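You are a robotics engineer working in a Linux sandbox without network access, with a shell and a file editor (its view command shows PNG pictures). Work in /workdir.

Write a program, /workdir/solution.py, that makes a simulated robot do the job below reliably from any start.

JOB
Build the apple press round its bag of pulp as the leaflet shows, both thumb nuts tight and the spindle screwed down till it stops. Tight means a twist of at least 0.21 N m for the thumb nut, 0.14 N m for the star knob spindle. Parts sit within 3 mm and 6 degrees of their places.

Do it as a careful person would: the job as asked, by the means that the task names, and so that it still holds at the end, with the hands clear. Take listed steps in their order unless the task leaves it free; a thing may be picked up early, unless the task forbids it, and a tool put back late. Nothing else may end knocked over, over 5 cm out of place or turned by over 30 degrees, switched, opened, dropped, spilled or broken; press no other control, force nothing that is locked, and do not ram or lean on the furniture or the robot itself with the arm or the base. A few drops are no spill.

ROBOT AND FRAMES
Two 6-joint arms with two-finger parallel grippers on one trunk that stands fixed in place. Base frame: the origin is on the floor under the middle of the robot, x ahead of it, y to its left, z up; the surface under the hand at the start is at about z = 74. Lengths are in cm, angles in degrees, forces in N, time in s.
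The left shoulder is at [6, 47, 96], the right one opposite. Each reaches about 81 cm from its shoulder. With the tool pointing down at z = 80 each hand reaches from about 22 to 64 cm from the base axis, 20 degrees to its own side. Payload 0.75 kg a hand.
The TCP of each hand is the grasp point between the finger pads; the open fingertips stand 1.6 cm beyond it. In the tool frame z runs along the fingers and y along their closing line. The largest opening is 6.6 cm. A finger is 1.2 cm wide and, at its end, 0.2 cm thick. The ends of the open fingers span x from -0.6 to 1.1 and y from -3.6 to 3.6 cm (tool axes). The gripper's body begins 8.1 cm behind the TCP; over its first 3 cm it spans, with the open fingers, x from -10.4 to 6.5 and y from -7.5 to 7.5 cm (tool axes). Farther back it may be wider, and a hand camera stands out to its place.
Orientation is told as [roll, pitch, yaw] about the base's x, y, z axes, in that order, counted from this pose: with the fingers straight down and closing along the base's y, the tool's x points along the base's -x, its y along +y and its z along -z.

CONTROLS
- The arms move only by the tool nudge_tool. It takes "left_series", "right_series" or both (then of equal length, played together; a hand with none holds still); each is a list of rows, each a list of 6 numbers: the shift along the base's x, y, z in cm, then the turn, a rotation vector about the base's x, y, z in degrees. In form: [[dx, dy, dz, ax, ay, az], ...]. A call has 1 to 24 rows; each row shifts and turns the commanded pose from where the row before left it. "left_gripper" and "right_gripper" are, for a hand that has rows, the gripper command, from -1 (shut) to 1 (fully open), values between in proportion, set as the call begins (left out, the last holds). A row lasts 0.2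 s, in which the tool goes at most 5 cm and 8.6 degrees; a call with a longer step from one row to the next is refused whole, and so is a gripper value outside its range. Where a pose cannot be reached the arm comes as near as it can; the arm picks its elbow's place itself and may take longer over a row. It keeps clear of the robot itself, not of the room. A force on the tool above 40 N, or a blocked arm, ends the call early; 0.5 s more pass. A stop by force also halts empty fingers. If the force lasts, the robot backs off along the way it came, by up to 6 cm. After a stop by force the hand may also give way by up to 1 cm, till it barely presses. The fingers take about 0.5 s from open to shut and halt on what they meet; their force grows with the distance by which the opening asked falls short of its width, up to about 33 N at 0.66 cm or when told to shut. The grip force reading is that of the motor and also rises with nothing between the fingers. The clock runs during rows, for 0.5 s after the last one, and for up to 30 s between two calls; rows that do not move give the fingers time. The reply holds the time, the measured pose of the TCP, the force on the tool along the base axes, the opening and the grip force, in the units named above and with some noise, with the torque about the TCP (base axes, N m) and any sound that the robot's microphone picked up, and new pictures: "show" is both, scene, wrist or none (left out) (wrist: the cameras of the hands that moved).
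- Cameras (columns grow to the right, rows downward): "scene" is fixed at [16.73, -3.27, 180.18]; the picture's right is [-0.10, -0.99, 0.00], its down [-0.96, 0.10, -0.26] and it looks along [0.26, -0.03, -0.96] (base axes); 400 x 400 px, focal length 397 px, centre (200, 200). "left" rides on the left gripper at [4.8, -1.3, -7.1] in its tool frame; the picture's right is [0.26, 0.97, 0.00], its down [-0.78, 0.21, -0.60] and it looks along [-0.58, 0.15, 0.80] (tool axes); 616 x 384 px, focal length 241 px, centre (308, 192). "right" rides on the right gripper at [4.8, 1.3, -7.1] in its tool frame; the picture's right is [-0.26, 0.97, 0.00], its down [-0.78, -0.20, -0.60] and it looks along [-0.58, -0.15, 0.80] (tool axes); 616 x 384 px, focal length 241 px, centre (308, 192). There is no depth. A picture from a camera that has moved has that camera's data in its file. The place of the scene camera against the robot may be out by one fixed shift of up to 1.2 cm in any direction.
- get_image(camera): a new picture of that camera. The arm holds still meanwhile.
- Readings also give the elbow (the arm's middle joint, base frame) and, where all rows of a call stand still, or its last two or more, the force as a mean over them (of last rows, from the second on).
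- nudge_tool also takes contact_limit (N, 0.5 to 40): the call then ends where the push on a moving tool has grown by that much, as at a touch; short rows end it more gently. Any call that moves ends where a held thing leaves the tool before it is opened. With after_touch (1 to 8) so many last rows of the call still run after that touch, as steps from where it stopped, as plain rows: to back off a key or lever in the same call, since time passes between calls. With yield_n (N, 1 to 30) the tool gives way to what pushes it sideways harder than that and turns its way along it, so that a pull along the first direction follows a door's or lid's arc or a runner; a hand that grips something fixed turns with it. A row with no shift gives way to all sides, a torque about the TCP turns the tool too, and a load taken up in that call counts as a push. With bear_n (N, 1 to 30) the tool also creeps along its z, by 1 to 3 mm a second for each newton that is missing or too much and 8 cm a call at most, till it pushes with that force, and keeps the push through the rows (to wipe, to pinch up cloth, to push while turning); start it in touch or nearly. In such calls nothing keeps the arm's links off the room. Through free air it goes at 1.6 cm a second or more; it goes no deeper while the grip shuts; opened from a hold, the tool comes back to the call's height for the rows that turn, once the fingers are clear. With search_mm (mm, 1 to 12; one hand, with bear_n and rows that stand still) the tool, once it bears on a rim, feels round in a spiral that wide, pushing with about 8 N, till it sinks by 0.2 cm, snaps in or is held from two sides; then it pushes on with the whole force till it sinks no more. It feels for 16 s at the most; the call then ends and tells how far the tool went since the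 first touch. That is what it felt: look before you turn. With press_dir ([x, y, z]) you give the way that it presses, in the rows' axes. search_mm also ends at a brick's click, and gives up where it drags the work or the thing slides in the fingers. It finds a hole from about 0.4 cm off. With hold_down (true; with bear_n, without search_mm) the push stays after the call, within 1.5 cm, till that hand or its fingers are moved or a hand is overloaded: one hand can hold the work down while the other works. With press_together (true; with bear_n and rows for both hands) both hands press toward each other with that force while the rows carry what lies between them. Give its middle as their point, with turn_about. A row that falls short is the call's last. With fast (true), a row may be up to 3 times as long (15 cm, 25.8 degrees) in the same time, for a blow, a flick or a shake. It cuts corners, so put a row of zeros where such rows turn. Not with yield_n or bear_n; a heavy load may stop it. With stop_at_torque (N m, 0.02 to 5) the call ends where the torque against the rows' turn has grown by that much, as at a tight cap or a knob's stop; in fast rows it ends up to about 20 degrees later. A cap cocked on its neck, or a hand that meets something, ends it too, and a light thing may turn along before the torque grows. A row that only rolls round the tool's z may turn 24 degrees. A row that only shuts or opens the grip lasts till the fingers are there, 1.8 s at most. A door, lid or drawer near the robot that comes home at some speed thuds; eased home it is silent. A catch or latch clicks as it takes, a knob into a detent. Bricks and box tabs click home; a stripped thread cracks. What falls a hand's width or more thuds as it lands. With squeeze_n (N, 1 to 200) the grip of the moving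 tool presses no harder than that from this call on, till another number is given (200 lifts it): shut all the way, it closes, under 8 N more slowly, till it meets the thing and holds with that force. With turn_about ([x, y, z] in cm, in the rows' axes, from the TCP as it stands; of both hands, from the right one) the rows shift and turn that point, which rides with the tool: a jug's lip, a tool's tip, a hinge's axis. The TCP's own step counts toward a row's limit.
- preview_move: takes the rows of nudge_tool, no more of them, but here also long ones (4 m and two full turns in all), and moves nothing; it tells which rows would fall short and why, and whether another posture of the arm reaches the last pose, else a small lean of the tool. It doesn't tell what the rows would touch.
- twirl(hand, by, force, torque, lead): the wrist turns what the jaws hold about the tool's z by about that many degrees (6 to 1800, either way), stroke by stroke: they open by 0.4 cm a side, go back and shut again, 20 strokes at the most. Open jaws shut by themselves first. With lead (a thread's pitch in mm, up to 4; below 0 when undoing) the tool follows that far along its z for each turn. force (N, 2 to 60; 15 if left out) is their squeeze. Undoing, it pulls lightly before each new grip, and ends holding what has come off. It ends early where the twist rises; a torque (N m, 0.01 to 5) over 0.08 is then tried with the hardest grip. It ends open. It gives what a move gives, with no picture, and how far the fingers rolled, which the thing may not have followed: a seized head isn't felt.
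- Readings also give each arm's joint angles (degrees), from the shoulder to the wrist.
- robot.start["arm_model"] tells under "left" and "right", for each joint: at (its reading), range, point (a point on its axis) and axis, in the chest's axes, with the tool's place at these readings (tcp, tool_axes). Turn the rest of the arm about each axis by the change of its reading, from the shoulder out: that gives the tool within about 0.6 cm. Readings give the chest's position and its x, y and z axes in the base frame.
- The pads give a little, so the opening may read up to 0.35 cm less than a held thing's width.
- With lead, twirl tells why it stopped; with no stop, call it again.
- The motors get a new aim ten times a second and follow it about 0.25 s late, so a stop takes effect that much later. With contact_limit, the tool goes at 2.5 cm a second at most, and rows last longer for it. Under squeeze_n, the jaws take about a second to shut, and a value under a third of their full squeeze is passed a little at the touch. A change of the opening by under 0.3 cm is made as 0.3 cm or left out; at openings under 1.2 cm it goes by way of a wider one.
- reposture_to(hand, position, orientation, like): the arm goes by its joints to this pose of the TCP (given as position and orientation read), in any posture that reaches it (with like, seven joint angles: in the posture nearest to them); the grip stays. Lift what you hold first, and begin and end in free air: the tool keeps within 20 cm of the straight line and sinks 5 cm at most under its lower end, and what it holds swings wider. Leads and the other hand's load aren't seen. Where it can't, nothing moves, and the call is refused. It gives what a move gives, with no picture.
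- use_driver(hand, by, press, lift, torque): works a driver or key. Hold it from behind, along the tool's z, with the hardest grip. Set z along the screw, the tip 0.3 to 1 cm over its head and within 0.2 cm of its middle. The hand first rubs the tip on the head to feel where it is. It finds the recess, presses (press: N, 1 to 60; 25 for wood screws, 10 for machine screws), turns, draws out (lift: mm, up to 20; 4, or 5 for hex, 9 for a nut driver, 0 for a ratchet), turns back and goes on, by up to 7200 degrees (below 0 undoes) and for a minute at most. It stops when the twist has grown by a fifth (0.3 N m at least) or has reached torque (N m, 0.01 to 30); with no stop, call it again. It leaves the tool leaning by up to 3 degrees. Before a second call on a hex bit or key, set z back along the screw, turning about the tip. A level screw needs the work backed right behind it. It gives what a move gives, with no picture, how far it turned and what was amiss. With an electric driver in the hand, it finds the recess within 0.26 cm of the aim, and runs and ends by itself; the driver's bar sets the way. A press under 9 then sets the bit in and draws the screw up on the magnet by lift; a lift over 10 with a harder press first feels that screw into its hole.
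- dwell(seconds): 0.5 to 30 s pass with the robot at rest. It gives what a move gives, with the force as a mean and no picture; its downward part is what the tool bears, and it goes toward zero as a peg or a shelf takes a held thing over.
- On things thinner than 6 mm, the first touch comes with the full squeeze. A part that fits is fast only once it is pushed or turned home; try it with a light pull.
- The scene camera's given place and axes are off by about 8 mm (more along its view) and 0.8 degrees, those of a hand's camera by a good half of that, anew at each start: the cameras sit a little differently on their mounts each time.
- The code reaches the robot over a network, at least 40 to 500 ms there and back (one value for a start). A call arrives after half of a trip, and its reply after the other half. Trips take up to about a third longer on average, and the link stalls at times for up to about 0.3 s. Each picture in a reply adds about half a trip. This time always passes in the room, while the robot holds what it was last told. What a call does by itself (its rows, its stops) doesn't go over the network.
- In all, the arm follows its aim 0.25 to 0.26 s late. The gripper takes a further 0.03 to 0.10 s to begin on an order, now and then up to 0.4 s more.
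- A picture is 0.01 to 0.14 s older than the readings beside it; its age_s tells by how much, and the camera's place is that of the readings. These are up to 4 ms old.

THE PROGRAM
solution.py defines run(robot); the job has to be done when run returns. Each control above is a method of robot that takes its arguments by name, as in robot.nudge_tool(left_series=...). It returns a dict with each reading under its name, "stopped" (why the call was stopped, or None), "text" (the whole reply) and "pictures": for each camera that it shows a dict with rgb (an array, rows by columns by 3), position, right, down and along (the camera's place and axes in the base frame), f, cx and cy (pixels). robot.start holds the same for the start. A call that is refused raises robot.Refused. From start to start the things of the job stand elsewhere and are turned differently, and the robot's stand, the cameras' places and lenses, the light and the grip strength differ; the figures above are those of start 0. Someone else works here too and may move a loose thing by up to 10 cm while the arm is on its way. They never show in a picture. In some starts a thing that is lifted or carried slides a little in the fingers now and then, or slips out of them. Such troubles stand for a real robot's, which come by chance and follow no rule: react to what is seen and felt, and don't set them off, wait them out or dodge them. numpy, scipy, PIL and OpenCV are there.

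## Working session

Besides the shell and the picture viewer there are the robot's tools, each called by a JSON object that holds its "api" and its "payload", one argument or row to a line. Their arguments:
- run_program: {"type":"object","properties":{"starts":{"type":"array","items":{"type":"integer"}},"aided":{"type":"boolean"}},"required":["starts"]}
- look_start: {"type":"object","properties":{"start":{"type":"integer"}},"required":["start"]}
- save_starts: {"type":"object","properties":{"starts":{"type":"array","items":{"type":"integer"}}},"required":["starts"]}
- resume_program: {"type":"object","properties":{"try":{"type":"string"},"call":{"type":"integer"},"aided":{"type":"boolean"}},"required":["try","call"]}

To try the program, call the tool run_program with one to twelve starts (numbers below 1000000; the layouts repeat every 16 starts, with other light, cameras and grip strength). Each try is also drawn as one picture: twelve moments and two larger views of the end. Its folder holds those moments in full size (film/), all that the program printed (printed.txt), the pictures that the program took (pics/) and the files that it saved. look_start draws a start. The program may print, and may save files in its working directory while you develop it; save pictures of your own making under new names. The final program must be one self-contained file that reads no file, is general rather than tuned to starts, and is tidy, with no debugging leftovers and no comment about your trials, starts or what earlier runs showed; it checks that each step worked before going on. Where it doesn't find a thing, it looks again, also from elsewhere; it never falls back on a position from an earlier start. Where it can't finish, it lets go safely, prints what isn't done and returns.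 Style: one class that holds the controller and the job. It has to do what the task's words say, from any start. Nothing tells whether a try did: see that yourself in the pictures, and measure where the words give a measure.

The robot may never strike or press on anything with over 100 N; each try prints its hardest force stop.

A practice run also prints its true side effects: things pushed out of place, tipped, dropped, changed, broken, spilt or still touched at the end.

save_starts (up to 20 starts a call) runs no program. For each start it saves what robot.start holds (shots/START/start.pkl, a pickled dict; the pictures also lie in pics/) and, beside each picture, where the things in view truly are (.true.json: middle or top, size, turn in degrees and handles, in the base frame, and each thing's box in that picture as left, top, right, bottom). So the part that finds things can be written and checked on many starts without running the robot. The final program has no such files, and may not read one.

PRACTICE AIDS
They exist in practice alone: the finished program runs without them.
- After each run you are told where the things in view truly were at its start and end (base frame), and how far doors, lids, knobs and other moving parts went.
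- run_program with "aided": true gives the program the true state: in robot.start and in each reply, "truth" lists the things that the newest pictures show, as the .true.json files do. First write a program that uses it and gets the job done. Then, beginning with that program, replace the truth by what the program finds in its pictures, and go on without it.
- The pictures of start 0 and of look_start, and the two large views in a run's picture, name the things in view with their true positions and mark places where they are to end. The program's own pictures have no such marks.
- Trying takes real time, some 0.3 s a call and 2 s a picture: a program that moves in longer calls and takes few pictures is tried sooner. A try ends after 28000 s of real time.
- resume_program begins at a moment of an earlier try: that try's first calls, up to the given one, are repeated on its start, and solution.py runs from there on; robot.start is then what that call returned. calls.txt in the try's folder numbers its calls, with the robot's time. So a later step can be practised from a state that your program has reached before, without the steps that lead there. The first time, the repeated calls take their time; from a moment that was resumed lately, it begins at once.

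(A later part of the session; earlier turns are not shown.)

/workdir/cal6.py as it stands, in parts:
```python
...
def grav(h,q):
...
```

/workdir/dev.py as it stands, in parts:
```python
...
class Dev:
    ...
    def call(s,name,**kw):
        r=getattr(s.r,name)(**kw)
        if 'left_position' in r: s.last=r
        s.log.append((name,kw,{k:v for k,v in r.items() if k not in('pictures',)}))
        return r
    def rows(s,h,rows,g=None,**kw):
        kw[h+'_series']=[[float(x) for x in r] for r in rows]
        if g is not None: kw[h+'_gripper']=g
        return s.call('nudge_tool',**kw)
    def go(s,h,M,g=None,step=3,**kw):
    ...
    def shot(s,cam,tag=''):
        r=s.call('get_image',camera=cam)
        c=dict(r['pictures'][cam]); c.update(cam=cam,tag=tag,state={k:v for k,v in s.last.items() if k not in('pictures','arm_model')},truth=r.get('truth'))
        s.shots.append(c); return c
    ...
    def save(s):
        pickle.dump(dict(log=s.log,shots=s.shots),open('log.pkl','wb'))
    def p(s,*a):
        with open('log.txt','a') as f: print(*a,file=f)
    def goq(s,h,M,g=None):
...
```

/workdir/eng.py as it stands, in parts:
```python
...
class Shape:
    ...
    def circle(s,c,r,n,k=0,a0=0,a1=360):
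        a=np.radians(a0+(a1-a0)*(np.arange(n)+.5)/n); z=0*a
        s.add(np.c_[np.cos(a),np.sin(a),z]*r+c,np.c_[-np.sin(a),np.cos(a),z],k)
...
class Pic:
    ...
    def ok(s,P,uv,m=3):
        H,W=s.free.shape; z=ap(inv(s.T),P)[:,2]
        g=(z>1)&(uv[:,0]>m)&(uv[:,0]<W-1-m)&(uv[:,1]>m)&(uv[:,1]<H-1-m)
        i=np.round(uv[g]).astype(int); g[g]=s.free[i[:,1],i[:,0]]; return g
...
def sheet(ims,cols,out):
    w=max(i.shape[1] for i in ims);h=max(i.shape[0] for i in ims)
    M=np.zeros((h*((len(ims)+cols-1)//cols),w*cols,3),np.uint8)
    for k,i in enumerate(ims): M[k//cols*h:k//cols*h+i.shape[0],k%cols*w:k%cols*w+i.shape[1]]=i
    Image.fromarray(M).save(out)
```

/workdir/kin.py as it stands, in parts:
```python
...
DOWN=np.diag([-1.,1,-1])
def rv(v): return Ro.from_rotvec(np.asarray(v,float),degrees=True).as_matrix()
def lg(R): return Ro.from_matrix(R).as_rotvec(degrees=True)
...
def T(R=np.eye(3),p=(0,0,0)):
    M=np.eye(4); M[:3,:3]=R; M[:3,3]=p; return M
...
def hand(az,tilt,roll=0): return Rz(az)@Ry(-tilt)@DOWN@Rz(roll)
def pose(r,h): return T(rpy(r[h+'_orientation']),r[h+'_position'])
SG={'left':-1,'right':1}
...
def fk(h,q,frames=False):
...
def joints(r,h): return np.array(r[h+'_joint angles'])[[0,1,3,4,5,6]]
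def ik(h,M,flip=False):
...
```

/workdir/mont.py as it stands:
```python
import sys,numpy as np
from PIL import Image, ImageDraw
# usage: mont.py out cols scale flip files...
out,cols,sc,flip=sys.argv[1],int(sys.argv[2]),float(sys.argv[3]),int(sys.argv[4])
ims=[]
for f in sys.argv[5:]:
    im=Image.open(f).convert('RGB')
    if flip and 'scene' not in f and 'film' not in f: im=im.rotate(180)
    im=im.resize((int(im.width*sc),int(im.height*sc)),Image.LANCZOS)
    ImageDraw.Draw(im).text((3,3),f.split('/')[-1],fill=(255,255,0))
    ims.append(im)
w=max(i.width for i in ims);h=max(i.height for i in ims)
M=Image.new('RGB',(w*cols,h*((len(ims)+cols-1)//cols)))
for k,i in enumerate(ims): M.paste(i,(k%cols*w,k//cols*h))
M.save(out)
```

```bash
cd /workdir && cat > fr2.py <<'E'
from cal6 import grav
from eng import *
import pickle
from scipy.optimize import least_squares
np.set_printoptions(precision=2,suppress=True,linewidth=190)
for st in(0,4):
    L=pickle.load(open(f'runs/007_start{st}/log.pkl','rb'))['log']; S=pickle.load(open(f'shots/{st}/start.pkl','rb'))
    for h in SG:
        C=pose(S,h); D=[]
        for name,kw,r in L:
            if name!='nudge_tool' or h+'_series' not in kw: continue
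            for row in kw[h+'_series']: C=T(rv(row[3:])@C[:3,:3],C[:3,3]+row[:3])
            D.append((C,ik(h,pose(r,h)),not any(kw[h+'_series'][-1]),r[h+'_contact_force'],r[h+'_ft_torque']))
        qm=np.array([d[1] for d in D]); ok=np.array([d[2] for d in D])[1:]
        dq=np.diff(qm,axis=0); g=np.array([grav(h,q) for q in qm[1:]])
        def err(x): return (np.array([ik(h,T(d[0][:3,:3]@rv(x[3:6]),d[0][:3,3]+x[:3])) for d in D])-qm)[1:]
        def res(x,show=False):
            e=err(x); R=[]
            for j in range(6):
                m=ok&(abs(dq[:,j])>.3); s=np.sign(dq[m,j]); A=np.c_[s,g[m,j],abs(g[m,j])*s]
                if j in(0,5): A=A[:,:1]
                if j in(2,): A=A[:,:2]
                y=np.linalg.lstsq(A,e[m,j],rcond=None)[0]; R.append(e[m,j]-A@y)
                if show: print('  ',j,y,'res',round(R[-1].std(),3),'up',np.percentile(e[m,j][s>0],[5,50,95]),'dn',np.percentile(e[m,j][s<0],[5,50,95]))
            return np.concatenate(R)
        x=least_squares(res,np.zeros(6),loss='soft_l1',f_scale=.1,diff_step=None).x; print(st,h,x); res(x,True)
        if st==0 and h=='right':
            e=err(x)
            for k in range(20): print(dq[k],e[k],ok[k])
E
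python fr2.py | tail -50
```

```text
{'bx': np.float64(47.985), 'by': np.float64(-8.008), 'yaw': 0, 'rc': np.float64(5.344), 'sw': np.float64(1.223), 'st': np.float64(0.64), 'zr': np.float64(78.619), 'py': np.float64(9.8), 'rp': np.float64(0.886), 'zp': np.float64(85.689), 'rr': np.float64(0.378), 'zt': np.float64(92.513), 'tr': np.float64(7.466), 'tz': np.float64(78.376), 'px': np.float64(7.196), 'pyy': np.float64(11.767), 'pz': np.float64(76.012), 'tri': 7.3, 'x0': np.float64(29.024), 'x1': np.float64(61.992), 'y0': np.float64(-46.99), 'y1': np.float64(30.95), 'hx': np.float64(1.723), 'hy': np.float64(3.176), 'hz': np.float64(76.278), 'stz': 83.35, 'stw': np.float64(2.356), 'stt': np.float64(0.973), 'bz': np.float64(76.904), 'ox': 5, 'oy': 5, 'zb': np.float64(74.823)}
0 left [-0.15  0.07  0.67  0.77 -0.87 -0.06]
   0 [0.22] res 0.101 up [0.11 0.19 0.34] dn [-0.44 -0.23 -0.02]
   1 [ 0.21 -0.2   0.08] res 0.211 up [-1.11 -0.65 -0.38] dn [-2.69 -2.27 -1.22]
   2 [ 0.52 -0.07] res 0.388 up [-0.25  0.22  0.87] dn [-1.25 -0.83  0.05]
   3 [0.06 1.68 2.87] res 0.157 up [-0.03  0.17  0.67] dn [-0.4  -0.03  0.09]
   4 [ 0.12 -1.16 -0.16] res 0.247 up [-0.45  0.03  0.43] dn [-0.76 -0.24 -0.02]
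   5 [0.32] res 0.214 up [0.09 0.25 0.55] dn [-0.71 -0.24 -0.1 ]
0 right [-0.01  0.04  1.18 -1.3  -0.81 -0.06]
   0 [0.23] res 0.127 up [-0.01  0.25  0.41] dn [-0.36 -0.23 -0.02]
   1 [ 0.48 -0.2   0.04] res 0.292 up [-1.07 -0.64 -0.44] dn [-2.44 -2.03 -1.26]
   2 [ 0.45 -0.08] res 0.479 up [-0.15  0.1   0.49] dn [-1.28 -0.79 -0.17]
   3 [ 0.12 -0.06  0.53] res 0.208 up [-0.01  0.2   0.34] dn [-0.57 -0.11  0.06]
   4 [ 0.04 -0.98 -0.57] res 0.288 up [-0.48  0.1   0.41] dn [-0.32 -0.05  0.2 ]
   5 [0.33] res 0.23 up [0.13 0.29 0.78] dn [-0.51 -0.3  -0.02]
[ 25.    48.68 -54.06  -2.38  20.73  -8.64] [-0.02 -0.6  -1.02 -0.11  0.08 -0.43] True
[  9.82  -4.77  14.9  -17.28 -25.95  74.94] [ 0.34 -1.97  0.14 -0.29 -0.04  0.62] True
[ -9.49   0.6   -4.18  18.53  12.1  -66.96] [-0.31 -0.58 -0.8   0.17  0.27 -0.51] True
[-13.63   5.03  -3.14  24.57  -6.52 -66.09] [-0.21 -0.72 -0.62  0.36 -0.09 -0.22] True
[ 18.18   0.61 -15.38 -29.48  13.4  100.57] [ 0.36 -0.79 -0.45 -0.03 -0.46  0.28] True
[ -18.47   -2.34   14.92   11.76   -3.69 -103.18] [-0.23 -1.92 -0.13  0.17  0.13 -0.43] True
[-0.01 -0.01  1.33  0.05 -1.62 -0.22] [-0.22 -1.68  0.09  0.15 -0.03 -0.49] True
[-0.37  0.75 -1.88 -0.08  1.   -0.29] [-0.35 -0.49 -1.11  0.21  0.19 -0.52] True
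[ 0.51  0.97 -1.52  0.1   0.45  0.57] [ 0.23 -0.54 -1.06  0.09  0.13  0.07] True
[-0.5   0.03  0.34 -0.07 -0.18 -0.54] [-0.35 -1.49  0.07  0.19 -0.08 -0.55] True
[ 15.44  17.18 -41.71  -6.16  23.99  47.81] [-0.    0.01 -2.01  0.05  0.48  0.39] True
[  9.2  -28.85  56.57 -13.94 -46.03  63.1 ] [ 0.3  -1.98  0.44 -0.1  -0.39  0.29] True
[-17.14  14.67 -21.67  20.45  23.33 -96.56] [-0.14 -0.81 -0.63 -0.   -0.02 -0.03] True
[ 11.66   0.06  -1.29 -17.31  -3.11 112.13] [ 0.25 -2.03 -0.59  0.07 -0.2   0.33] True
[ -8.51   5.13  -8.06  15.88   5.58 -97.72] [-0.26 -1.07 -0.13  0.32 -0.48 -0.44] True
[-24.8   -2.46  14.68  32.02  -1.17 -50.62] [ 0.06 -2.14  0.11  0.32  0.08 -0.19] True
[-0.01 -0.05  1.05  0.1  -1.14 -0.8 ] [ 0.07 -1.69  0.33  0.3  -0.07 -0.46] True
[-0.01  0.9  -2.2   0.01  0.89  0.12] [-0.13 -0.45 -1.14  0.19  0.34  0.24] True
[ 0.73  0.55 -0.81 -0.   -0.26  0.97] [ 0.24 -0.58 -1.05  0.3   0.14  0.31] True
[-0.73  0.07 -0.12  0.01  0.41 -0.54] [-0.13 -1.07 -0.21  0.18  0.19 -0.19] True
4 left [ 0.07 -0.07  0.63  0.58 -0.95  0.01]
   0 [0.21] res 0.133 up [-0.05  0.21  0.43] dn [-0.38 -0.24 -0.02]
   1 [ 0.16 -0.17  0.08] res 0.234 up [-1.06 -0.51 -0.11] dn [-2.24 -1.96 -1.14]
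   2 [ 0.39 -0.19] res 0.491 up [-0.56 -0.24  0.05] dn [-2.   -1.07  0.15]
   3 [ 0.05 -0.55  0.72] res 0.124 up [-0.08  0.08  0.48] dn [-0.44 -0.18  0.01]
   4 [ 0.   -0.44  0.99] res 0.307 up [-0.36  0.13  0.64] dn [-0.54 -0.17  0.17]
   5 [0.43] res 0.153 up [0.11 0.43 0.69] dn [-0.68 -0.43 -0.23]
4 right [-0.15 -0.18  1.38 -1.11 -0.88 -0.04]
   0 [0.25] res 0.102 up [0.13 0.21 0.46] dn [-0.41 -0.27 -0.11]
   1 [ 0.45 -0.23  0.03] res 0.184 up [-1.48 -1.11 -0.84] dn [-2.71 -2.23 -1.73]
   2 [ 0.38 -0.05] res 0.373 up [-0.18  0.14  0.73] dn [-1.13 -0.61  0.23]
   3 [ 0.14 -0.18  0.5 ] res 0.157 up [-0.07  0.25  0.38] dn [-0.57 -0.27 -0.  ]
   4 [ 0.12  0.4  -0.41] res 0.258 up [-0.42  0.1   0.42] dn [-0.41  0.01  0.29]
   5 [0.36] res 0.187 up [0.11 0.33 0.7 ] dn [-0.65 -0.33 -0.2 ]
```

```bash
cd /workdir && cat > solution.py <<'E'
import sys; sys.path.insert(0,'/workdir')
from dev import *
def run(robot):
    d=Dev(robot)
    for h in SG: d.cmd[h]=T(DOWN,d.cmd[h][:3,3]+[0,0,.9])
    park={'left':T(hand(-20,10),[32,40,102]),'right':T(hand(20,10),[32,-40,102])}
    for h in SG: d.goq(h,park[h],g=1)
    def step(h,q,pad=0):
        M=fk(h,q); C=d.cmd[h]
        r=d.rows(h,[np.r_[M[:3,3]-C[:3,3],lg(M[:3,:3]@C[:3,:3].T)]]+[np.zeros(6)]*pad); d.cmd[h]=M
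        return ik(h,pose(r,h))
    out={}
    for h,M in(('right',T(hand(42,25),[46,-10,98])),('left',T(hand(-45,30),[48,2,98]))):
        d.goq(h,M); q0=ik(h,M); rec=[]
        amp=np.array([.5,1.2,1.,.7,.8,.8])
        seq=list(np.linspace(0,1,11))+list(np.linspace(1,-1,21))+list(np.linspace(-1,1,9))+[1,1,1,-1,-1,-1,2,2,-2,-2,2,2]
        for a in seq: rec.append((a*amp,step(h,q0+a*amp)-q0))
        r=d.call('dwell',seconds=10); rec.append((a*amp,ik(h,pose(r,h))-q0))
        for j in(1,2):
            for a in list(np.linspace(2,-2,13))+list(np.linspace(-2,2,13)):
                u=2*amp; u[j]=a*amp[j]; rec.append((u,step(h,q0+u)-q0))
        out[h]=rec; d.goq(h,park[h])
    pickle.dump(out,open('fr.pkl','wb'))
    d.goq('left',T(hand(-90,60,90),[36,8,100]),g=0); d.goq('right',T(hand(90,60),[36,-8,100]),g=0)
    for y in(-4,-2,0,2,3,4,5,6,7): d.go('right',T(hand(90,60),[36,y,100])); d.p([k for k in d.last if 'left' not in k[:5] and 'right_' not in k])
    d.shot('scene'); d.shot('left'); d.shot('right')
    d.go('right',T(hand(90,60),[36,-8,100]))
    d.save()
E
```

```text
(no output)
```

{"api": "run_program", "payload": {
  "starts": [0]
}}

```text
start 0: the program crashed; ended at 50 s after 51 calls; force stops 0; side effects: none; picture: runs/008_start0/film.png
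truly, at the start (base frame, cm): stave middle [56.5, 26.0, 79.1], turned -90.0 degrees; stave middle [56.5, 20.2, 79.1], turned -90.0 degrees; stave middle [56.5, 14.4, 79.1], turned -90.0 degrees; stave middle [56.5, 8.6, 79.1], turned -90.0 degrees; stave middle [48.0, 26.0, 79.1], turned -90.0 degrees; stave middle [48.0, 20.2, 79.1], turned -90.0 degrees; stave middle [48.0, 14.4, 79.1], turned -90.0 degrees; stave middle [48.0, 8.6, 79.1], turned -90.0 degrees; stave middle [39.5, 26.0, 79.1], turned -90.0 degrees; stave middle [39.5, 20.2, 79.1], turned -90.0 degrees; steel hoop middle [32.5, -29.8, 75.8], turned 12.0 degrees; apple pulp bag middle [41.0, -44.1, 78.9], turned -95.0 degrees; pressing plate middle [50.5, -27.0, 76.8], turned -90.0 degrees; cross beam middle [58.5, -34.0, 76.9], turned -90.0 degrees; black sleeve middle [31.5, 12.4, 76.7], turned 36.0 degrees; black sleeve middle [27.7, -2.3, 74.8], turned -91.0 degrees
truly, at the end (base frame, cm): stave middle [56.5, 26.0, 79.1], turned -90.0 degrees; stave middle [56.5, 20.2, 79.1], turned -90.0 degrees; stave middle [56.5, 14.4, 79.1], turned -90.0 degrees; stave middle [56.5, 8.6, 79.1], turned -90.0 degrees; stave middle [48.0, 26.0, 79.1], turned -90.0 degrees; stave middle [48.0, 20.2, 79.1], turned -90.0 degrees; stave middle [48.0, 14.4, 79.1], turned -90.0 degrees; stave middle [48.0, 8.6, 79.1], turned -90.0 degrees; stave middle [39.5, 26.0, 79.1], turned -90.0 degrees; stave middle [39.5, 20.2, 79.1], turned -90.0 degrees; steel hoop middle [32.5, -29.8, 75.8], turned 12.0 degrees; apple pulp bag middle [41.0, -44.1, 78.9], turned -95.0 degrees; pressing plate middle [50.5, -27.0, 76.8], turned -90.0 degrees; cross beam middle [58.5, -34.0, 76.9], turned -90.0 degrees; black sleeve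 middle [31.5, 12.4, 76.7], turned 36.0 degrees; black sleeve middle [27.7, -2.3, 74.8], turned -91.0 degrees
Traceback (most recent call last):
  File "solution.py", line 17, in run
    for a in seq: rec.append((a*amp,step(h,q0+a*amp)-q0))
                                    ~~~~^^^^^^^^^^^^
  File "solution.py", line 10, in step
    r=d.rows(h,[np.r_[M[:3,3]-C[:3,3],lg(M[:3,:3]@C[:3,:3].T)]]+[np.zeros(6)]*pad); d.cmd[h]=M
  File "/workdir/dev.py", line 19, in rows
    return s.call('nudge_tool',**kw)
           ~~~~~~^^^^^^^^^^^^^^^^^^^
  File "/workdir/dev.py", line 12, in call
    r=getattr(s.r,name)(**kw)
Refused: row 1 steps farther than a row can; nothing moved
```

```bash
cd /workdir && sed -i 's/r=d.rows(h,\[np.r_\[M\[:3,3\]-C\[:3,3\],lg(M\[:3,:3\]@C\[:3,:3\].T)\]\]+/v=np.r_[M[:3,3]-C[:3,3],lg(M[:3,:3]@C[:3,:3].T)]; n=int(max(np.linalg.norm(v[:3])\/2,np.linalg.norm(v[3:])\/4))+1; r=d.rows(h,[v\/n]*n+/' solution.py && grep -n "v/n" solution.py
```

```text
10:        v=np.r_[M[:3,3]-C[:3,3],lg(M[:3,:3]@C[:3,:3].T)]; n=int(max(np.linalg.norm(v[:3])/2,np.linalg.norm(v[3:])/4))+1; r=d.rows(h,[v/n]*n+[np.zeros(6)]*pad); d.cmd[h]=M
```

{"api": "run_program", "payload": {
  "starts": [0],
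  "aided": true
}}

```text
start 0: the program ran to its end; ended at 256 s after 234 calls; force stops 0; side effects: none; picture: runs/009_start0/film.png
truly, at the start (base frame, cm): stave middle [56.5, 26.0, 79.1], turned -90.0 degrees; stave middle [56.5, 20.2, 79.1], turned -90.0 degrees; stave middle [56.5, 14.4, 79.1], turned -90.0 degrees; stave middle [56.5, 8.6, 79.1], turned -90.0 degrees; stave middle [48.0, 26.0, 79.1], turned -90.0 degrees; stave middle [48.0, 20.2, 79.1], turned -90.0 degrees; stave middle [48.0, 14.4, 79.1], turned -90.0 degrees; stave middle [48.0, 8.6, 79.1], turned -90.0 degrees; stave middle [39.5, 26.0, 79.1], turned -90.0 degrees; stave middle [39.5, 20.2, 79.1], turned -90.0 degrees; steel hoop middle [32.5, -29.8, 75.8], turned 12.0 degrees; apple pulp bag middle [41.0, -44.1, 78.9], turned -95.0 degrees; pressing plate middle [50.5, -27.0, 76.8], turned -90.0 degrees; cross beam middle [58.5, -34.0, 76.9], turned -90.0 degrees; black sleeve middle [31.5, 12.4, 76.7], turned 36.0 degrees; black sleeve middle [27.7, -2.3, 74.8], turned -91.0 degrees
truly, at the end (base frame, cm): stave middle [56.5, 26.0, 79.1], turned -90.0 degrees; stave middle [56.5, 20.2, 79.1], turned -90.0 degrees; stave middle [56.5, 14.4, 79.1], turned -90.0 degrees; stave middle [56.5, 8.6, 79.1], turned -90.0 degrees; stave middle [48.0, 26.0, 79.1], turned -90.0 degrees; stave middle [48.0, 20.2, 79.1], turned -90.0 degrees; stave middle [48.0, 14.4, 79.1], turned -90.0 degrees; stave middle [48.0, 8.6, 79.1], turned -90.0 degrees; stave middle [39.5, 26.0, 79.1], turned -90.0 degrees; stave middle [39.5, 20.2, 79.1], turned -90.0 degrees; steel hoop middle [32.5, -29.8, 75.8], turned 12.0 degrees; apple pulp bag middle [41.0, -44.1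, 78.9], turned -95.0 degrees; pressing plate middle [50.5, -27.0, 76.8], turned -90.0 degrees; cross beam middle [58.5, -34.0, 76.9], turned -90.0 degrees; black sleeve middle [31.5, 12.4, 76.7], turned 36.0 degrees; black sleeve middle [27.7, -2.3, 74.8], turned -91.0 degrees
```

```bash
cd /workdir && python -c "import matplotlib" 2>&1; cat > plot.py <<'E'
import numpy as np, cv2
def plot(curves,w=420,h=300,title=''):
    im=np.full((h,w,3),255,np.uint8); A=np.vstack([np.c_[x,y] for x,y in curves]); lo=A.min(0); hi=A.max(0)+1e-9
    cols=[(200,0,0),(0,140,0),(0,0,220),(200,120,0),(160,0,160),(0,150,150)]
    f=lambda P:np.c_[35+(P[:,0]-lo[0])/(hi[0]-lo[0])*(w-45),h-20-(P[:,1]-lo[1])/(hi[1]-lo[1])*(h-40)].astype(np.int32)
    for k,(x,y) in enumerate(curves):
        p=f(np.c_[x,y]); cv2.polylines(im,[p],False,cols[k%6],1,cv2.LINE_AA)
        for q in p: cv2.circle(im,tuple(map(int,q)),2,cols[k%6],-1)
    cv2.putText(im,f'{title} x {lo[0]:.2f}..{hi[0]:.2f} y {lo[1]:.2f}..{hi[1]:.2f}',(3,12),0,.42,(0,0,0),1,cv2.LINE_AA); return im
E
python - <<'E'
import pickle,numpy as np
from plot import plot
from eng import sheet
o=pickle.load(open('runs/009_start0/fr.pkl','rb')); ims=[]
for h in o:
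    A=np.array([r[0] for r in o[h]]);B=np.array([r[1] for r in o[h]])
    for j in range(6): ims.append(plot([(A[:41,j],B[:41,j]),(A[41:54,j],B[41:54,j]),(A[54:,j],B[54:,j])],title=f'{h} q{j+1}'))
sheet(ims,3,'v/m.png')
E
tail -22 runs/009_start0/log.txt; python mont.py v/m2.png 3 1 1 $(ls runs/009_start0/pics/2*.png)
```

```text
Traceback (most recent call last):
  File "<string>", line 1, in <module>
    import matplotlib
ModuleNotFoundError: No module named 'matplotlib'
goq left [ 32.  40. 102.] err [ 0.13 -0.08 -0.61] [ 0.34  0.94 -0.3 ] q [ 14.5 -21.8 121.3   1.   71.6  -6.1] F [4.7, -2.0, 1.6] None []
goq left [ 36.   8. 100.] err [-0.26  0.43 -1.23] [ 1.    0.6  -0.11] q [ 35.7  10.  111.1  75.1  46.4 165.6] F [-4.3, 4.1, -0.5] None []
goq right [ 36.  -8. 100.] err [-0.09 -0.32 -0.85] [-1.09  0.82  0.18] q [  35.6   10.1  110.    74.    46.9 -102.7] F [-4.5, -3.7, 0.2] None []
go right [ 36.  -4. 100.] err [-0.03 -0.31 -0.84] [-1.    0.62  0.33] q [ 40.3  14.2 104.1  73.5  43.5 -99. ] F [-5.7, -5.6, -0.9] None
['stopped', 'text', 'clock', "right joints allow a turn about the tool's z of", 'chest position', 'chest axes', 'truth', 'pictures']
go right [ 36.  -2. 100.] err [-0.03 -0.31 -0.9 ] [-1.1   0.56  0.45] q [ 42.4  16.4 100.7  72.6  42.1 -96.7] F [-5.4, -5.3, -0.9] None
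['stopped', 'text', 'clock', "right joints allow a turn about the tool's z of", 'chest position', 'chest axes', 'truth', 'pictures']
go right [ 36.   0. 100.] err [-0.03 -0.32 -0.93] [-1.2   0.62  0.33] q [ 44.4  18.7  97.1  71.3  40.8 -93.8] F [-4.8, -3.9, 0.3] None
['stopped', 'text', 'clock', "right joints allow a turn about the tool's z of", 'chest position', 'chest axes', 'truth', 'pictures']
go right [ 36.   2. 100.] err [-0.03 -0.35 -0.94] [-1.1   0.56  0.45] q [ 46.3  21.1  93.4  70.   39.6 -91.1] F [-5.2, -5.4, 0.0] None
['stopped', 'text', 'clock', "right joints allow a turn about the tool's z of", 'chest position', 'chest axes', 'truth', 'pictures']
go right [ 36.   3. 100.] err [ 0.05 -0.38 -1.09] [-1.2   0.57  0.35] q [ 47.1  22.5  91.3  69.2  39.1 -89.6] F [-4.8, -5.4, -0.1] None
['stopped', 'text', 'clock', "right joints allow a turn about the tool's z of", 'chest position', 'chest axes', 'truth', 'pictures']
go right [ 36.   4. 100.] err [ 0.04 -0.29 -1.08] [-1.2   0.57  0.25] q [ 48.   23.9  89.1  68.1  38.6 -87.7] F [-4.4, -6.2, -0.5] None
['stopped', 'text', 'clock', "right joints allow a turn about the tool's z of", 'chest position', 'chest axes', 'truth', 'pictures']
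go right [ 36.   5. 100.] err [ 0.04 -0.33 -1.  ] [-1.2   0.52  0.26] q [ 48.8  25.1  86.9  67.   38.2 -85.9] F [-6.1, -6.3, 0.5] None
['stopped', 'text', 'clock', "right joints allow a turn about the tool's z of", 'chest position', 'chest axes', 'truth', 'pictures']
go right [ 36.   6. 100.] err [ 0.02 -0.21 -1.  ] [-1.3   0.52  0.36] q [ 49.8  26.7  84.4  65.7  37.9 -83.9] F [-4.7, -5.7, -1.5] None
['stopped', 'text', 'clock', "right joints allow a turn about the tool's z of", 'chest position', 'chest axes', 'truth', 'pictures']
go right [ 36.   7. 100.] err [ 0.02 -0.28 -1.12] [-1.3   0.57  0.35] q [ 50.5  28.1  82.2  64.6  37.6 -82.2] F [-4.8, -6.4, -0.6] None
['stopped', 'text', 'clock', "right joints allow a turn about the tool's z of", 'chest position', 'chest axes', 'truth', 'pictures']
go right [ 36.  -8. 100.] err [ 0.17  0.25 -1.16] [-1.29  0.98  0.43] q [  36.    11.3  108.7   73.8   46.8 -102.4] F [4.5, 4.8, -0.4] None
```

View /workdir/v/m.png

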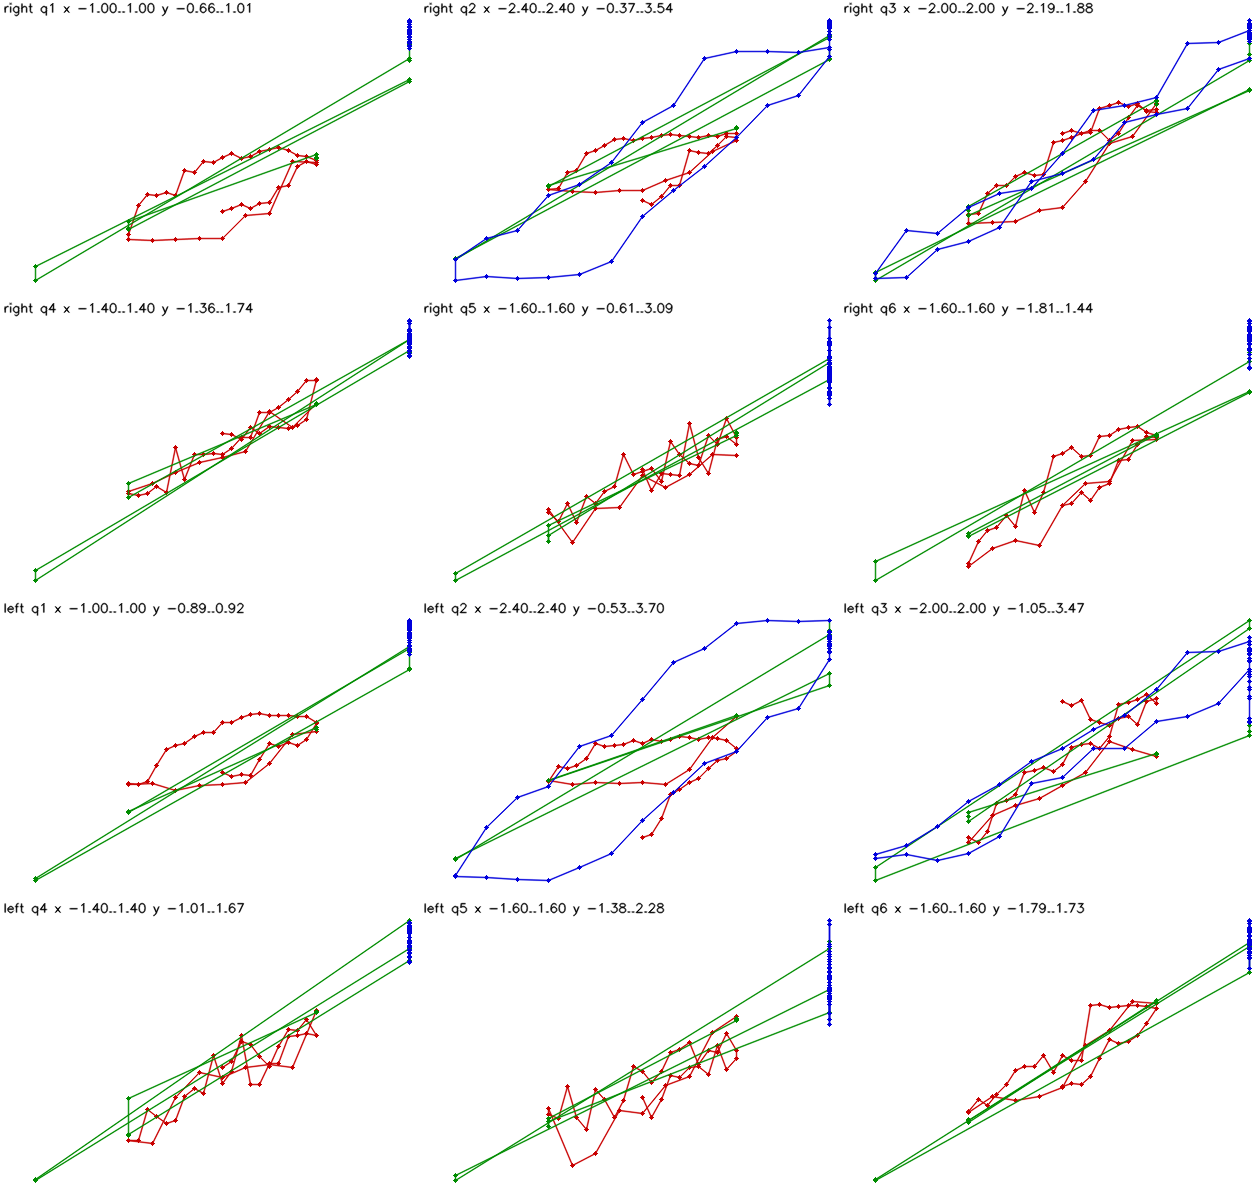

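View /workdir/v/m2.png

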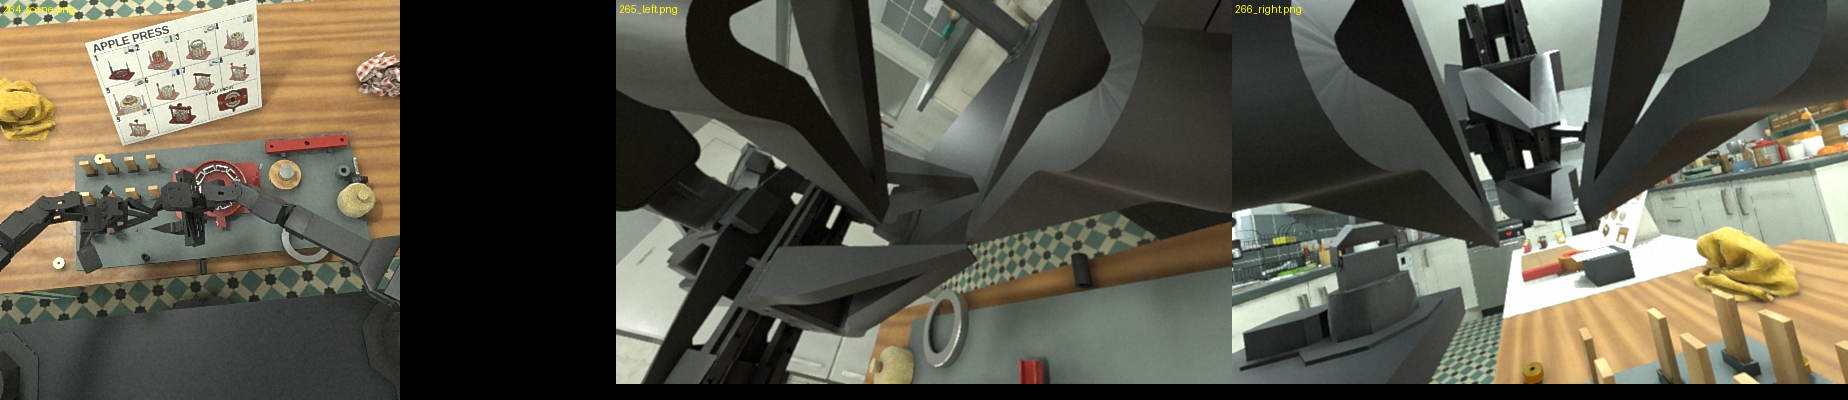

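```bash
cd /workdir && python - <<'E'
import pickle,numpy as np
from kin import *
np.set_printoptions(precision=2,suppress=True,linewidth=190)
L=pickle.load(open('runs/009_start0/log.pkl','rb'))['log']
o=pickle.load(open('runs/009_start0/fr.pkl','rb'))
R=[r for n,k,r in L if 'right_series' in k or n=='dwell']
h='right'; q0=ik(h,T(hand(42,25),[46,-10,98]))
i0=[i for i,r in enumerate(R) if np.allclose(ik(h,pose(r,h))-q0,o[h][0][1])][0]
for k in list(range(8,34))+list(range(40,54)):
    a,b=o[h][k]; r=R[i0+k]; print(k,'%.2f'%a[2],b-a,joints(r,h),pose(r,h)[:3,3]-fk(h,q0+a)[:3,3],r['clock'])
print(R[i0+3]['text'][:1500])
E
```

```text
8 0.80 [-0.34  0.7  -0.26 -0.08  0.76 -0.75] [43.  23.3 79.6  0.1 55.8  0.9] [ 0.14 -0.33 -0.59] 16.5
9 0.90 [-0.35  0.71 -0.44 -0.08  0.72 -0.74] [43.  23.4 79.6  0.1 55.8  1. ] [ 0.22 -0.29 -0.48] 17.4
10 1.00 [-0.42  0.58 -0.52  0.33  0.52 -0.83] [43.  23.4 79.6  0.5 55.6  1.1] [ 0.25 -0.18 -0.28] 18.2
11 1.00 [-0.4   0.64 -0.57  0.32  0.61 -0.8 ] [43.  23.4 79.6  0.6 55.6  1.1] [ 0.23 -0.17 -0.31] 19.1
12 0.90 [-0.32  0.76 -0.45  0.38  0.97 -0.69] [43.  23.4 79.6  0.6 55.9  1.1] [ 0.05 -0.22 -0.55] 20.1
13 0.80 [-0.26  0.82 -0.23  0.32  0.69 -0.53] [43.  23.4 79.7  0.4 55.7  1.2] [ 0.02 -0.19 -0.72] 21.0
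14 0.70 [-0.18  0.97 -0.17  0.3   0.89 -0.46] [43.  23.4 79.7  0.4 55.8  1.1] [-0.1  -0.2  -0.92] 21.8
15 0.60 [-0.11  1.06 -0.01  0.28  0.53 -0.41] [43.1 23.4 79.7  0.3 55.4  1. ] [-0.1  -0.13 -1.07] 22.7
16 0.50 [-0.08  1.19  0.05  0.28  0.65 -0.4 ] [43.1 23.4 79.7  0.2 55.4  1. ] [-0.17 -0.15 -1.24] 23.6
17 0.40 [-0.04  1.33  0.1   0.36  0.86 -0.33] [43.  23.4 79.7  0.1 55.4  1. ] [-0.27 -0.16 -1.43] 24.5
18 0.30 [-0.02  1.46 -0.18  0.13  1.12 -0.49] [43.  23.4 79.3 -0.1 55.6  0.8] [-0.2  -0.17 -1.42] 25.5
19 0.20 [ 0.01  1.57 -0.1   0.2   0.63 -0.42] [43.  23.4 79.2 -0.2 55.1  0.8] [-0.15 -0.04 -1.51] 26.4
20 0.10 [ 0.1   1.66 -0.06  0.13  0.9  -0.23] [43.  23.4 79.2 -0.2 55.3  0.8] [-0.26 -0.07 -1.66] 27.2
21 0.00 [ 0.12  1.76  0.    0.14  0.94 -0.23] [43.  23.4 79.1 -0.3 55.3  0.8] [-0.3  -0.07 -1.8 ] 28.1
22 -0.10 [ 0.14  1.86  0.06  0.22  0.98 -0.19] [43.  23.4 79.1 -0.4 55.2  0.8] [-0.35 -0.06 -1.94] 29.0
23 -0.20 [ 0.2   1.99 -0.34  0.27  1.34 -0.56] [43.  23.3 78.6 -0.4 55.5  0.4] [-0.35  0.03 -1.87] 29.9
24 -0.30 [ 0.18  2.1  -0.26  0.35  0.96 -0.72] [42.9 23.3 78.6 -0.3 55.   0.1] [-0.28  0.1  -1.97] 30.9
25 -0.40 [ 0.24  2.13 -0.11  0.12  0.98 -0.38] [42.9 23.3 78.6 -0.6 55.   0.3] [-0.32  0.05 -2.1 ] 31.8
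26 -0.50 [ 0.13  2.18 -0.07  0.56  0.88 -0.75] [42.8 23.2 78.6 -0.3 54.8  0. ] [-0.32  0.08 -2.17] 32.6
27 -0.60 [ 0.2   2.25 -0.12  0.11  1.06 -0.52] [42.8 23.2 78.4 -0.7 54.9  0. ] [-0.3   0.02 -2.23] 33.5
28 -0.70 [ 0.23  2.12 -0.    0.24  0.77 -0.59] [42.8 22.9 78.3 -0.7 54.6 -0.1] [-0.31  0.1  -2.15] 34.3
29 -0.80 [ 0.28  2.21 -0.04  0.23  1.12 -0.55] [42.8 22.9 78.3 -0.8 54.9 -0.1] [-0.4   0.08 -2.26] 35.2
30 -0.90 [ 0.26  2.09 -0.24  0.28  0.94 -0.61] [42.7 22.6 78.  -0.8 54.5 -0.4] [-0.29  0.18 -1.99] 36.1
31 -1.00 [ 0.13  2.19 -0.16  0.37  1.15 -0.8 ] [42.5 22.6 78.  -0.8 54.6 -0.6] [-0.29  0.04 -2.18] 36.9
32 -1.00 [ 0.09  2.19 -0.3   0.39  1.2  -0.84] [42.5 22.6 77.8 -0.8 54.7 -0.6] [-0.24  0.05 -2.09] 37.8
33 -0.75 [-0.03  1.86 -0.55  0.31  0.52 -0.82] [42.5 22.6 77.8 -0.8 54.3 -0.3] [ 0.07  0.14 -1.51] 38.6
40 1.00 [-0.41  0.53 -0.42  0.05  0.37 -0.85] [43.  23.3 79.7  0.2 55.6  1. ] [ 0.3  -0.23 -0.28] 44.8
41 1.00 [-0.38  0.72 -0.43  0.05  0.7  -0.82] [43.  23.5 79.7  0.3 55.8  1.1] [ 0.21 -0.28 -0.49] 45.7
42 1.00 [-0.38  0.71 -0.4   0.04  0.67 -0.81] [43.  23.6 79.7  0.3 55.8  1.1] [ 0.2  -0.28 -0.5 ] 46.5
43 1.00 [-0.36  0.72 -0.38  0.03  0.65 -0.79] [43.  23.6 79.7  0.3 55.8  1.1] [ 0.19 -0.27 -0.51] 47.4
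44 -1.00 [ 0.21  2.26 -0.04  0.49  0.97 -0.43] [42.6 22.7 78.  -0.7 54.6 -0.2] [-0.36  0.13 -2.3 ] 48.6
45 -1.00 [ 0.17  2.24 -0.1   0.32  0.74 -0.46] [42.6 22.7 78.  -0.9 54.3 -0.2] [-0.23  0.13 -2.21] 49.5
46 -1.00 [ 0.16  2.24 -0.18  0.32  0.82 -0.47] [42.6 22.6 78.  -0.9 54.3 -0.2] [-0.22  0.13 -2.17] 50.3
47 2.00 [-0.39  0.88 -1.22  0.11  0.89 -1.07] [43.5 24.9 79.9  1.1 56.9  1.6] [ 0.4  -0.07 -0.17] 51.8
48 2.00 [-0.37  0.91 -1.2   0.11  0.95 -1.05] [43.5 24.9 79.9  1.1 56.9  1.6] [ 0.37 -0.08 -0.21] 52.6
49 -2.00 [ 0.42  2.35 -0.07  0.04  1.09  0.02] [42.3 21.6 77.1 -1.9 53.8 -0.5] [-0.36  0.24 -2.41] 54.4
50 -2.00 [ 0.34  2.35 -0.19  0.15  0.99 -0.21] [42.3 21.5 77.  -1.8 53.6 -0.6] [-0.27  0.25 -2.32] 55.2
51 2.00 [-0.24  0.55 -0.75 -0.02  0.65 -0.67] [43.6 24.6 80.3  0.9 56.6  2. ] [ 0.24 -0.09 -0.12] 56.9
52 2.00 [-0.25  0.57 -0.66 -0.05  0.73 -0.57] [43.7 24.6 80.5  0.9 56.6  2.1] [ 0.2  -0.15 -0.21] 57.8
53 2.00 [-0.15  0.73 -0.49 -0.06  0.8  -0.46] [43.7 24.7 80.7  0.9 56.6  2.1] [ 0.06 -0.16 -0.47] 68.5
clock: 12.2
left_position: [31.66, 39.8, 101.27]
left_orientation: [-0.1, -8.6, -19.9]
left_contact_force: [1.8, -2.0, 1.9]
left_ft_torque: [-0.01, 0.05, 0.06]
left_grip_width: 6.59
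left_gripper_force: 0.2
left_joint angles: [15.1, -22.4, 0.0, 121.9, 0.8, 71.9, -5.1]
left_elbow: [0.29, 48.51, 125.99]
right_position: [45.81, -10.27, 96.78]
right_orientation: [0.1, -22.9, 42.4]
right_contact_force: [-4.1, -3.9, -0.4]
right_ft_torque: [-0.05, -0.11, 0.04]
right_grip_width: 6.59
right_gripper_force: 0.0
right_joint angles: [42.7, 22.7, 0.0, 79.2, -0.1, 55.2, 0.3]
right_elbow: [18.5, -35.4, 121.38]
right joints allow a turn about the tool's z of: [170.0, -170.0]
chest position: [0.0, -0.01, 95.99]
chest axes: [[1.0, 0.0, 0.0], [0.0, 1.0, 0.0], [0.0, 0.0, 1.0]]
```

```bash
cd /workdir && cat > solution.py <<'E'
import sys; sys.path.insert(0,'/workdir')
from dev import *
def run(robot):
    d=Dev(robot)
    for h in SG: d.cmd[h]=T(DOWN,d.cmd[h][:3,3]+[0,0,.9])
    def step(h,q,pad=0,n=1,**kw):
        M=fk(h,q); C=d.cmd[h]
        v=np.r_[M[:3,3]-C[:3,3],lg(M[:3,:3]@C[:3,:3].T)]; n=max(n,int(max(np.linalg.norm(v[:3])/2,np.linalg.norm(v[3:])/4))+1); r=d.rows(h,[v/n]*n+[np.zeros(6)]*pad,**kw); d.cmd[h]=M
        return ik(h,pose(r,h))
    out={}
    h,M='right',T(hand(42,25),[46,-10,98])
    d.goq(h,M); q0=ik(h,M)
    amp=np.array([.5,1.2,1.,.7,.8,.8])
    for name,kw in dict(p0={},p1=dict(pad=1),p4=dict(pad=4),n4=dict(n=4),n4p2=dict(n=4,pad=2),cl=dict(contact_limit=30)).items():
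        step(h,q0-4*amp,2); step(h,q0-2*amp,2,4)
        out[name]=[(a*amp,step(h,q0+a*amp,**kw)-q0) for a in np.linspace(-2,2,25)]
    out['tiny']=[(2*amp+k*1e-3,step(h,q0+2*amp+k*1e-3)-q0) for k in range(15)]
    out['zero']=[(2*amp+14e-3,step(h,q0+2*amp+14e-3)-q0) for k in range(10)]
    pickle.dump(out,open('fr.pkl','wb'))
    d.save()
E
```

```text
(no output)
```

{"api": "run_program", "payload": {
  "starts": [0],
  "aided": true
}}

```text
start 0: the program ran to its end; ended at 245 s after 188 calls; force stops 0; side effects: none; picture: runs/010_start0/film.png
truly, at the start (base frame, cm): stave middle [56.5, 26.0, 79.1], turned -90.0 degrees; stave middle [56.5, 20.2, 79.1], turned -90.0 degrees; stave middle [56.5, 14.4, 79.1], turned -90.0 degrees; stave middle [56.5, 8.6, 79.1], turned -90.0 degrees; stave middle [48.0, 26.0, 79.1], turned -90.0 degrees; stave middle [48.0, 20.2, 79.1], turned -90.0 degrees; stave middle [48.0, 14.4, 79.1], turned -90.0 degrees; stave middle [48.0, 8.6, 79.1], turned -90.0 degrees; stave middle [39.5, 26.0, 79.1], turned -90.0 degrees; stave middle [39.5, 20.2, 79.1], turned -90.0 degrees; steel hoop middle [32.5, -29.8, 75.8], turned 12.0 degrees; apple pulp bag middle [41.0, -44.1, 78.9], turned -95.0 degrees; pressing plate middle [50.5, -27.0, 76.8], turned -90.0 degrees; cross beam middle [58.5, -34.0, 76.9], turned -90.0 degrees; black sleeve middle [31.5, 12.4, 76.7], turned 36.0 degrees; black sleeve middle [27.7, -2.3, 74.8], turned -91.0 degrees
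truly, at the end (base frame, cm): stave middle [56.5, 26.0, 79.1], turned -90.0 degrees; stave middle [56.5, 20.2, 79.1], turned -90.0 degrees; stave middle [56.5, 14.4, 79.1], turned -90.0 degrees; stave middle [56.5, 8.6, 79.1], turned -90.0 degrees; stave middle [48.0, 26.0, 79.1], turned -90.0 degrees; stave middle [48.0, 20.2, 79.1], turned -90.0 degrees; stave middle [48.0, 14.4, 79.1], turned -90.0 degrees; stave middle [48.0, 8.6, 79.1], turned -90.0 degrees; stave middle [39.5, 26.0, 79.1], turned -90.0 degrees; stave middle [39.5, 20.2, 79.1], turned -90.0 degrees; steel hoop middle [32.5, -29.8, 75.8], turned 12.0 degrees; apple pulp bag middle [41.0, -44.1, 78.9], turned -95.0 degrees; pressing plate middle [50.5, -27.0, 76.8], turned -90.0 degrees; cross beam middle [58.5, -34.0, 76.9], turned -90.0 degrees; black sleeve middle [31.5, 12.4, 76.7], turned 36.0 degrees; black sleeve middle [27.7, -2.3, 74.8], turned -91.0 degrees
```

```bash
cd /workdir && python - <<'E'
import pickle,numpy as np
from kin import *
np.set_printoptions(precision=2,suppress=True,linewidth=190)
o=pickle.load(open('runs/010_start0/fr.pkl','rb')); h='right'; q0=ik(h,T(hand(42,25),[46,-10,98]))
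for k,v in o.items():
    E=np.array([b-a for a,b in v]); P=np.array([fk(h,q0+b)[:3,3]-fk(h,q0+a)[:3,3] for a,b in v]); print(k,E.mean(0),E.std(0),P.std(0)); print('   q5',E[:,4]); print('   q2',E[:,1])
E
```

```text
p0 [-0.28  0.6  -0.5  -0.05  0.61 -0.56] [0.05 0.11 0.15 0.11 0.17 0.12] [0.04 0.05 0.09]
   q5 [0.64 0.7  0.77 0.78 0.83 0.47 0.47 0.37 0.71 0.67 0.77 0.54 0.26 0.38 0.8  0.65 0.53 0.49 0.68 0.85 0.62 0.67 0.22 0.63 0.69]
   q2 [0.75 0.66 0.65 0.7  0.67 0.52 0.54 0.49 0.52 0.67 0.65 0.61 0.46 0.41 0.57 0.45 0.41 0.45 0.7  0.83 0.71 0.74 0.62 0.61 0.55]
p1 [-0.29  0.6  -0.4   0.08  0.53 -0.6 ] [0.09 0.16 0.23 0.23 0.23 0.17] [0.06 0.06 0.1 ]
   q5 [0.74 0.82 0.66 0.71 0.62 0.55 0.34 0.69 0.94 0.77 0.91 0.57 0.25 0.23 0.07 0.58 0.39 0.34 0.59 0.53 0.59 0.58 0.42 0.21 0.09]
   q2 [0.72 0.81 0.67 0.68 0.67 0.58 0.48 0.8  0.93 0.77 0.91 0.73 0.6  0.52 0.4  0.5  0.42 0.41 0.52 0.5  0.5  0.67 0.56 0.46 0.28]
p4 [-0.28  0.51 -0.11  0.13  0.39 -0.59] [0.08 0.1  0.18 0.2  0.23 0.16] [0.05 0.05 0.11]
   q5 [ 0.38  0.27  0.14 -0.02  0.61  0.2   0.44  0.44  0.58  0.42  0.65  0.12  0.36  0.58  0.62  0.49  0.49  0.45  0.68  0.6   0.49  0.3   0.67 -0.19  0.1 ]
   q2 [0.55 0.55 0.42 0.26 0.59 0.42 0.51 0.56 0.48 0.52 0.68 0.5  0.51 0.64 0.6  0.45 0.43 0.35 0.59 0.61 0.53 0.55 0.71 0.48 0.37]
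n4 [-0.29  0.5  -0.07  0.19  0.28 -0.72] [0.07 0.18 0.24 0.16 0.26 0.13] [0.05 0.07 0.1 ]
   q5 [ 0.05  0.22  0.32  0.54  0.68  0.49  0.8   0.59  0.53  0.78  0.1   0.23  0.36  0.35  0.03  0.09 -0.07  0.   -0.   -0.14  0.28  0.45  0.2   0.12  0.04]
   q2 [0.47 0.49 0.64 0.6  0.78 0.71 0.8  0.78 0.63 0.75 0.5  0.62 0.48 0.5  0.34 0.28 0.27 0.25 0.2  0.24 0.46 0.44 0.49 0.49 0.29]
n4p2 [-0.27  0.43  0.19  0.25  0.15 -0.7 ] [0.08 0.17 0.28 0.15 0.17 0.14] [0.08 0.1  0.1 ]
   q5 [ 0.11  0.11 -0.    0.08  0.45  0.17  0.2   0.34  0.12  0.4   0.34  0.5   0.31  0.34 -0.15  0.02  0.24  0.05  0.   -0.09  0.03  0.02 -0.09  0.05  0.15]
   q2 [0.42 0.5  0.52 0.5  0.69 0.57 0.64 0.58 0.48 0.6  0.57 0.61 0.58 0.46 0.34 0.33 0.34 0.22 0.09 0.14 0.19 0.33 0.18 0.35 0.47]
cl [-0.34  0.37  0.27  0.28 -0.05 -0.67] [0.05 0.09 0.12 0.13 0.17 0.13] [0.05 0.05 0.1 ]
   q5 [-0.16  0.14  0.02 -0.01 -0.01 -0.12 -0.3  -0.04  0.19 -0.09  0.02 -0.18 -0.24  0.44 -0.08 -0.26  0.08  0.14  0.01 -0.03 -0.09 -0.15 -0.23 -0.02 -0.32]
   q2 [0.35 0.46 0.31 0.45 0.29 0.3  0.33 0.36 0.51 0.34 0.39 0.21 0.28 0.47 0.32 0.3  0.54 0.57 0.46 0.48 0.4  0.29 0.29 0.31 0.29]
tiny [-0.32  0.37  0.51  0.3  -0.26 -0.73] [0.04 0.06 0.06 0.02 0.06 0.06] [0.04 0.01 0.07]
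   q5 [-0.23 -0.34 -0.39 -0.29 -0.3  -0.24 -0.3  -0.32 -0.2  -0.25 -0.22 -0.27 -0.14 -0.15 -0.23]
   q2 [0.33 0.26 0.24 0.3  0.35 0.37 0.39 0.38 0.43 0.43 0.4  0.4  0.45 0.45 0.43]
zero [-0.25  0.47  0.66  0.28 -0.27 -0.68] [0.01 0.04 0.03 0.   0.04 0.01] [0.01 0.   0.04]
   q5 [-0.25 -0.28 -0.3  -0.18 -0.23 -0.25 -0.27 -0.28 -0.31 -0.32]
   q2 [0.42 0.41 0.42 0.47 0.49 0.49 0.49 0.5  0.5  0.5 ]
```

```bash
cd /workdir && cat > solution.py <<'E'
import sys; sys.path.insert(0,'/workdir')
from dev import *
def run(robot):
    d=Dev(robot)
    for h in SG: d.cmd[h]=T(DOWN,d.cmd[h][:3,3]+[0,0,.9])
    def step(h,q,pad=0,n=1,**kw):
        M=fk(h,q); C=d.cmd[h]
        v=np.r_[M[:3,3]-C[:3,3],lg(M[:3,:3]@C[:3,:3].T)]; n=max(n,int(max(np.linalg.norm(v[:3])/2,np.linalg.norm(v[3:])/4))+1); r=d.rows(h,[v/n]*n+[np.zeros(6)]*pad,**kw); d.cmd[h]=M
        return ik(h,pose(r,h))
    out={}
    h,M='right',T(hand(42,25),[46,-10,100])
    d.goq(h,M); q=ik(h,M); q0=q.copy()
    for j in(4,5,0):
      for s in(.01,.03,.1,.3,1.):
        rec=[]
        for k in range(20):
            q=q+np.eye(6)[j]*s*(-.4 if j==0 else 1); rec.append((q-q0,step(h,q)-q0))
        out[j,s]=rec
      q=q0.copy(); step(h,q)
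    pickle.dump(out,open('fr.pkl','wb'))
    d.save()
E
```

```text
(no output)
```

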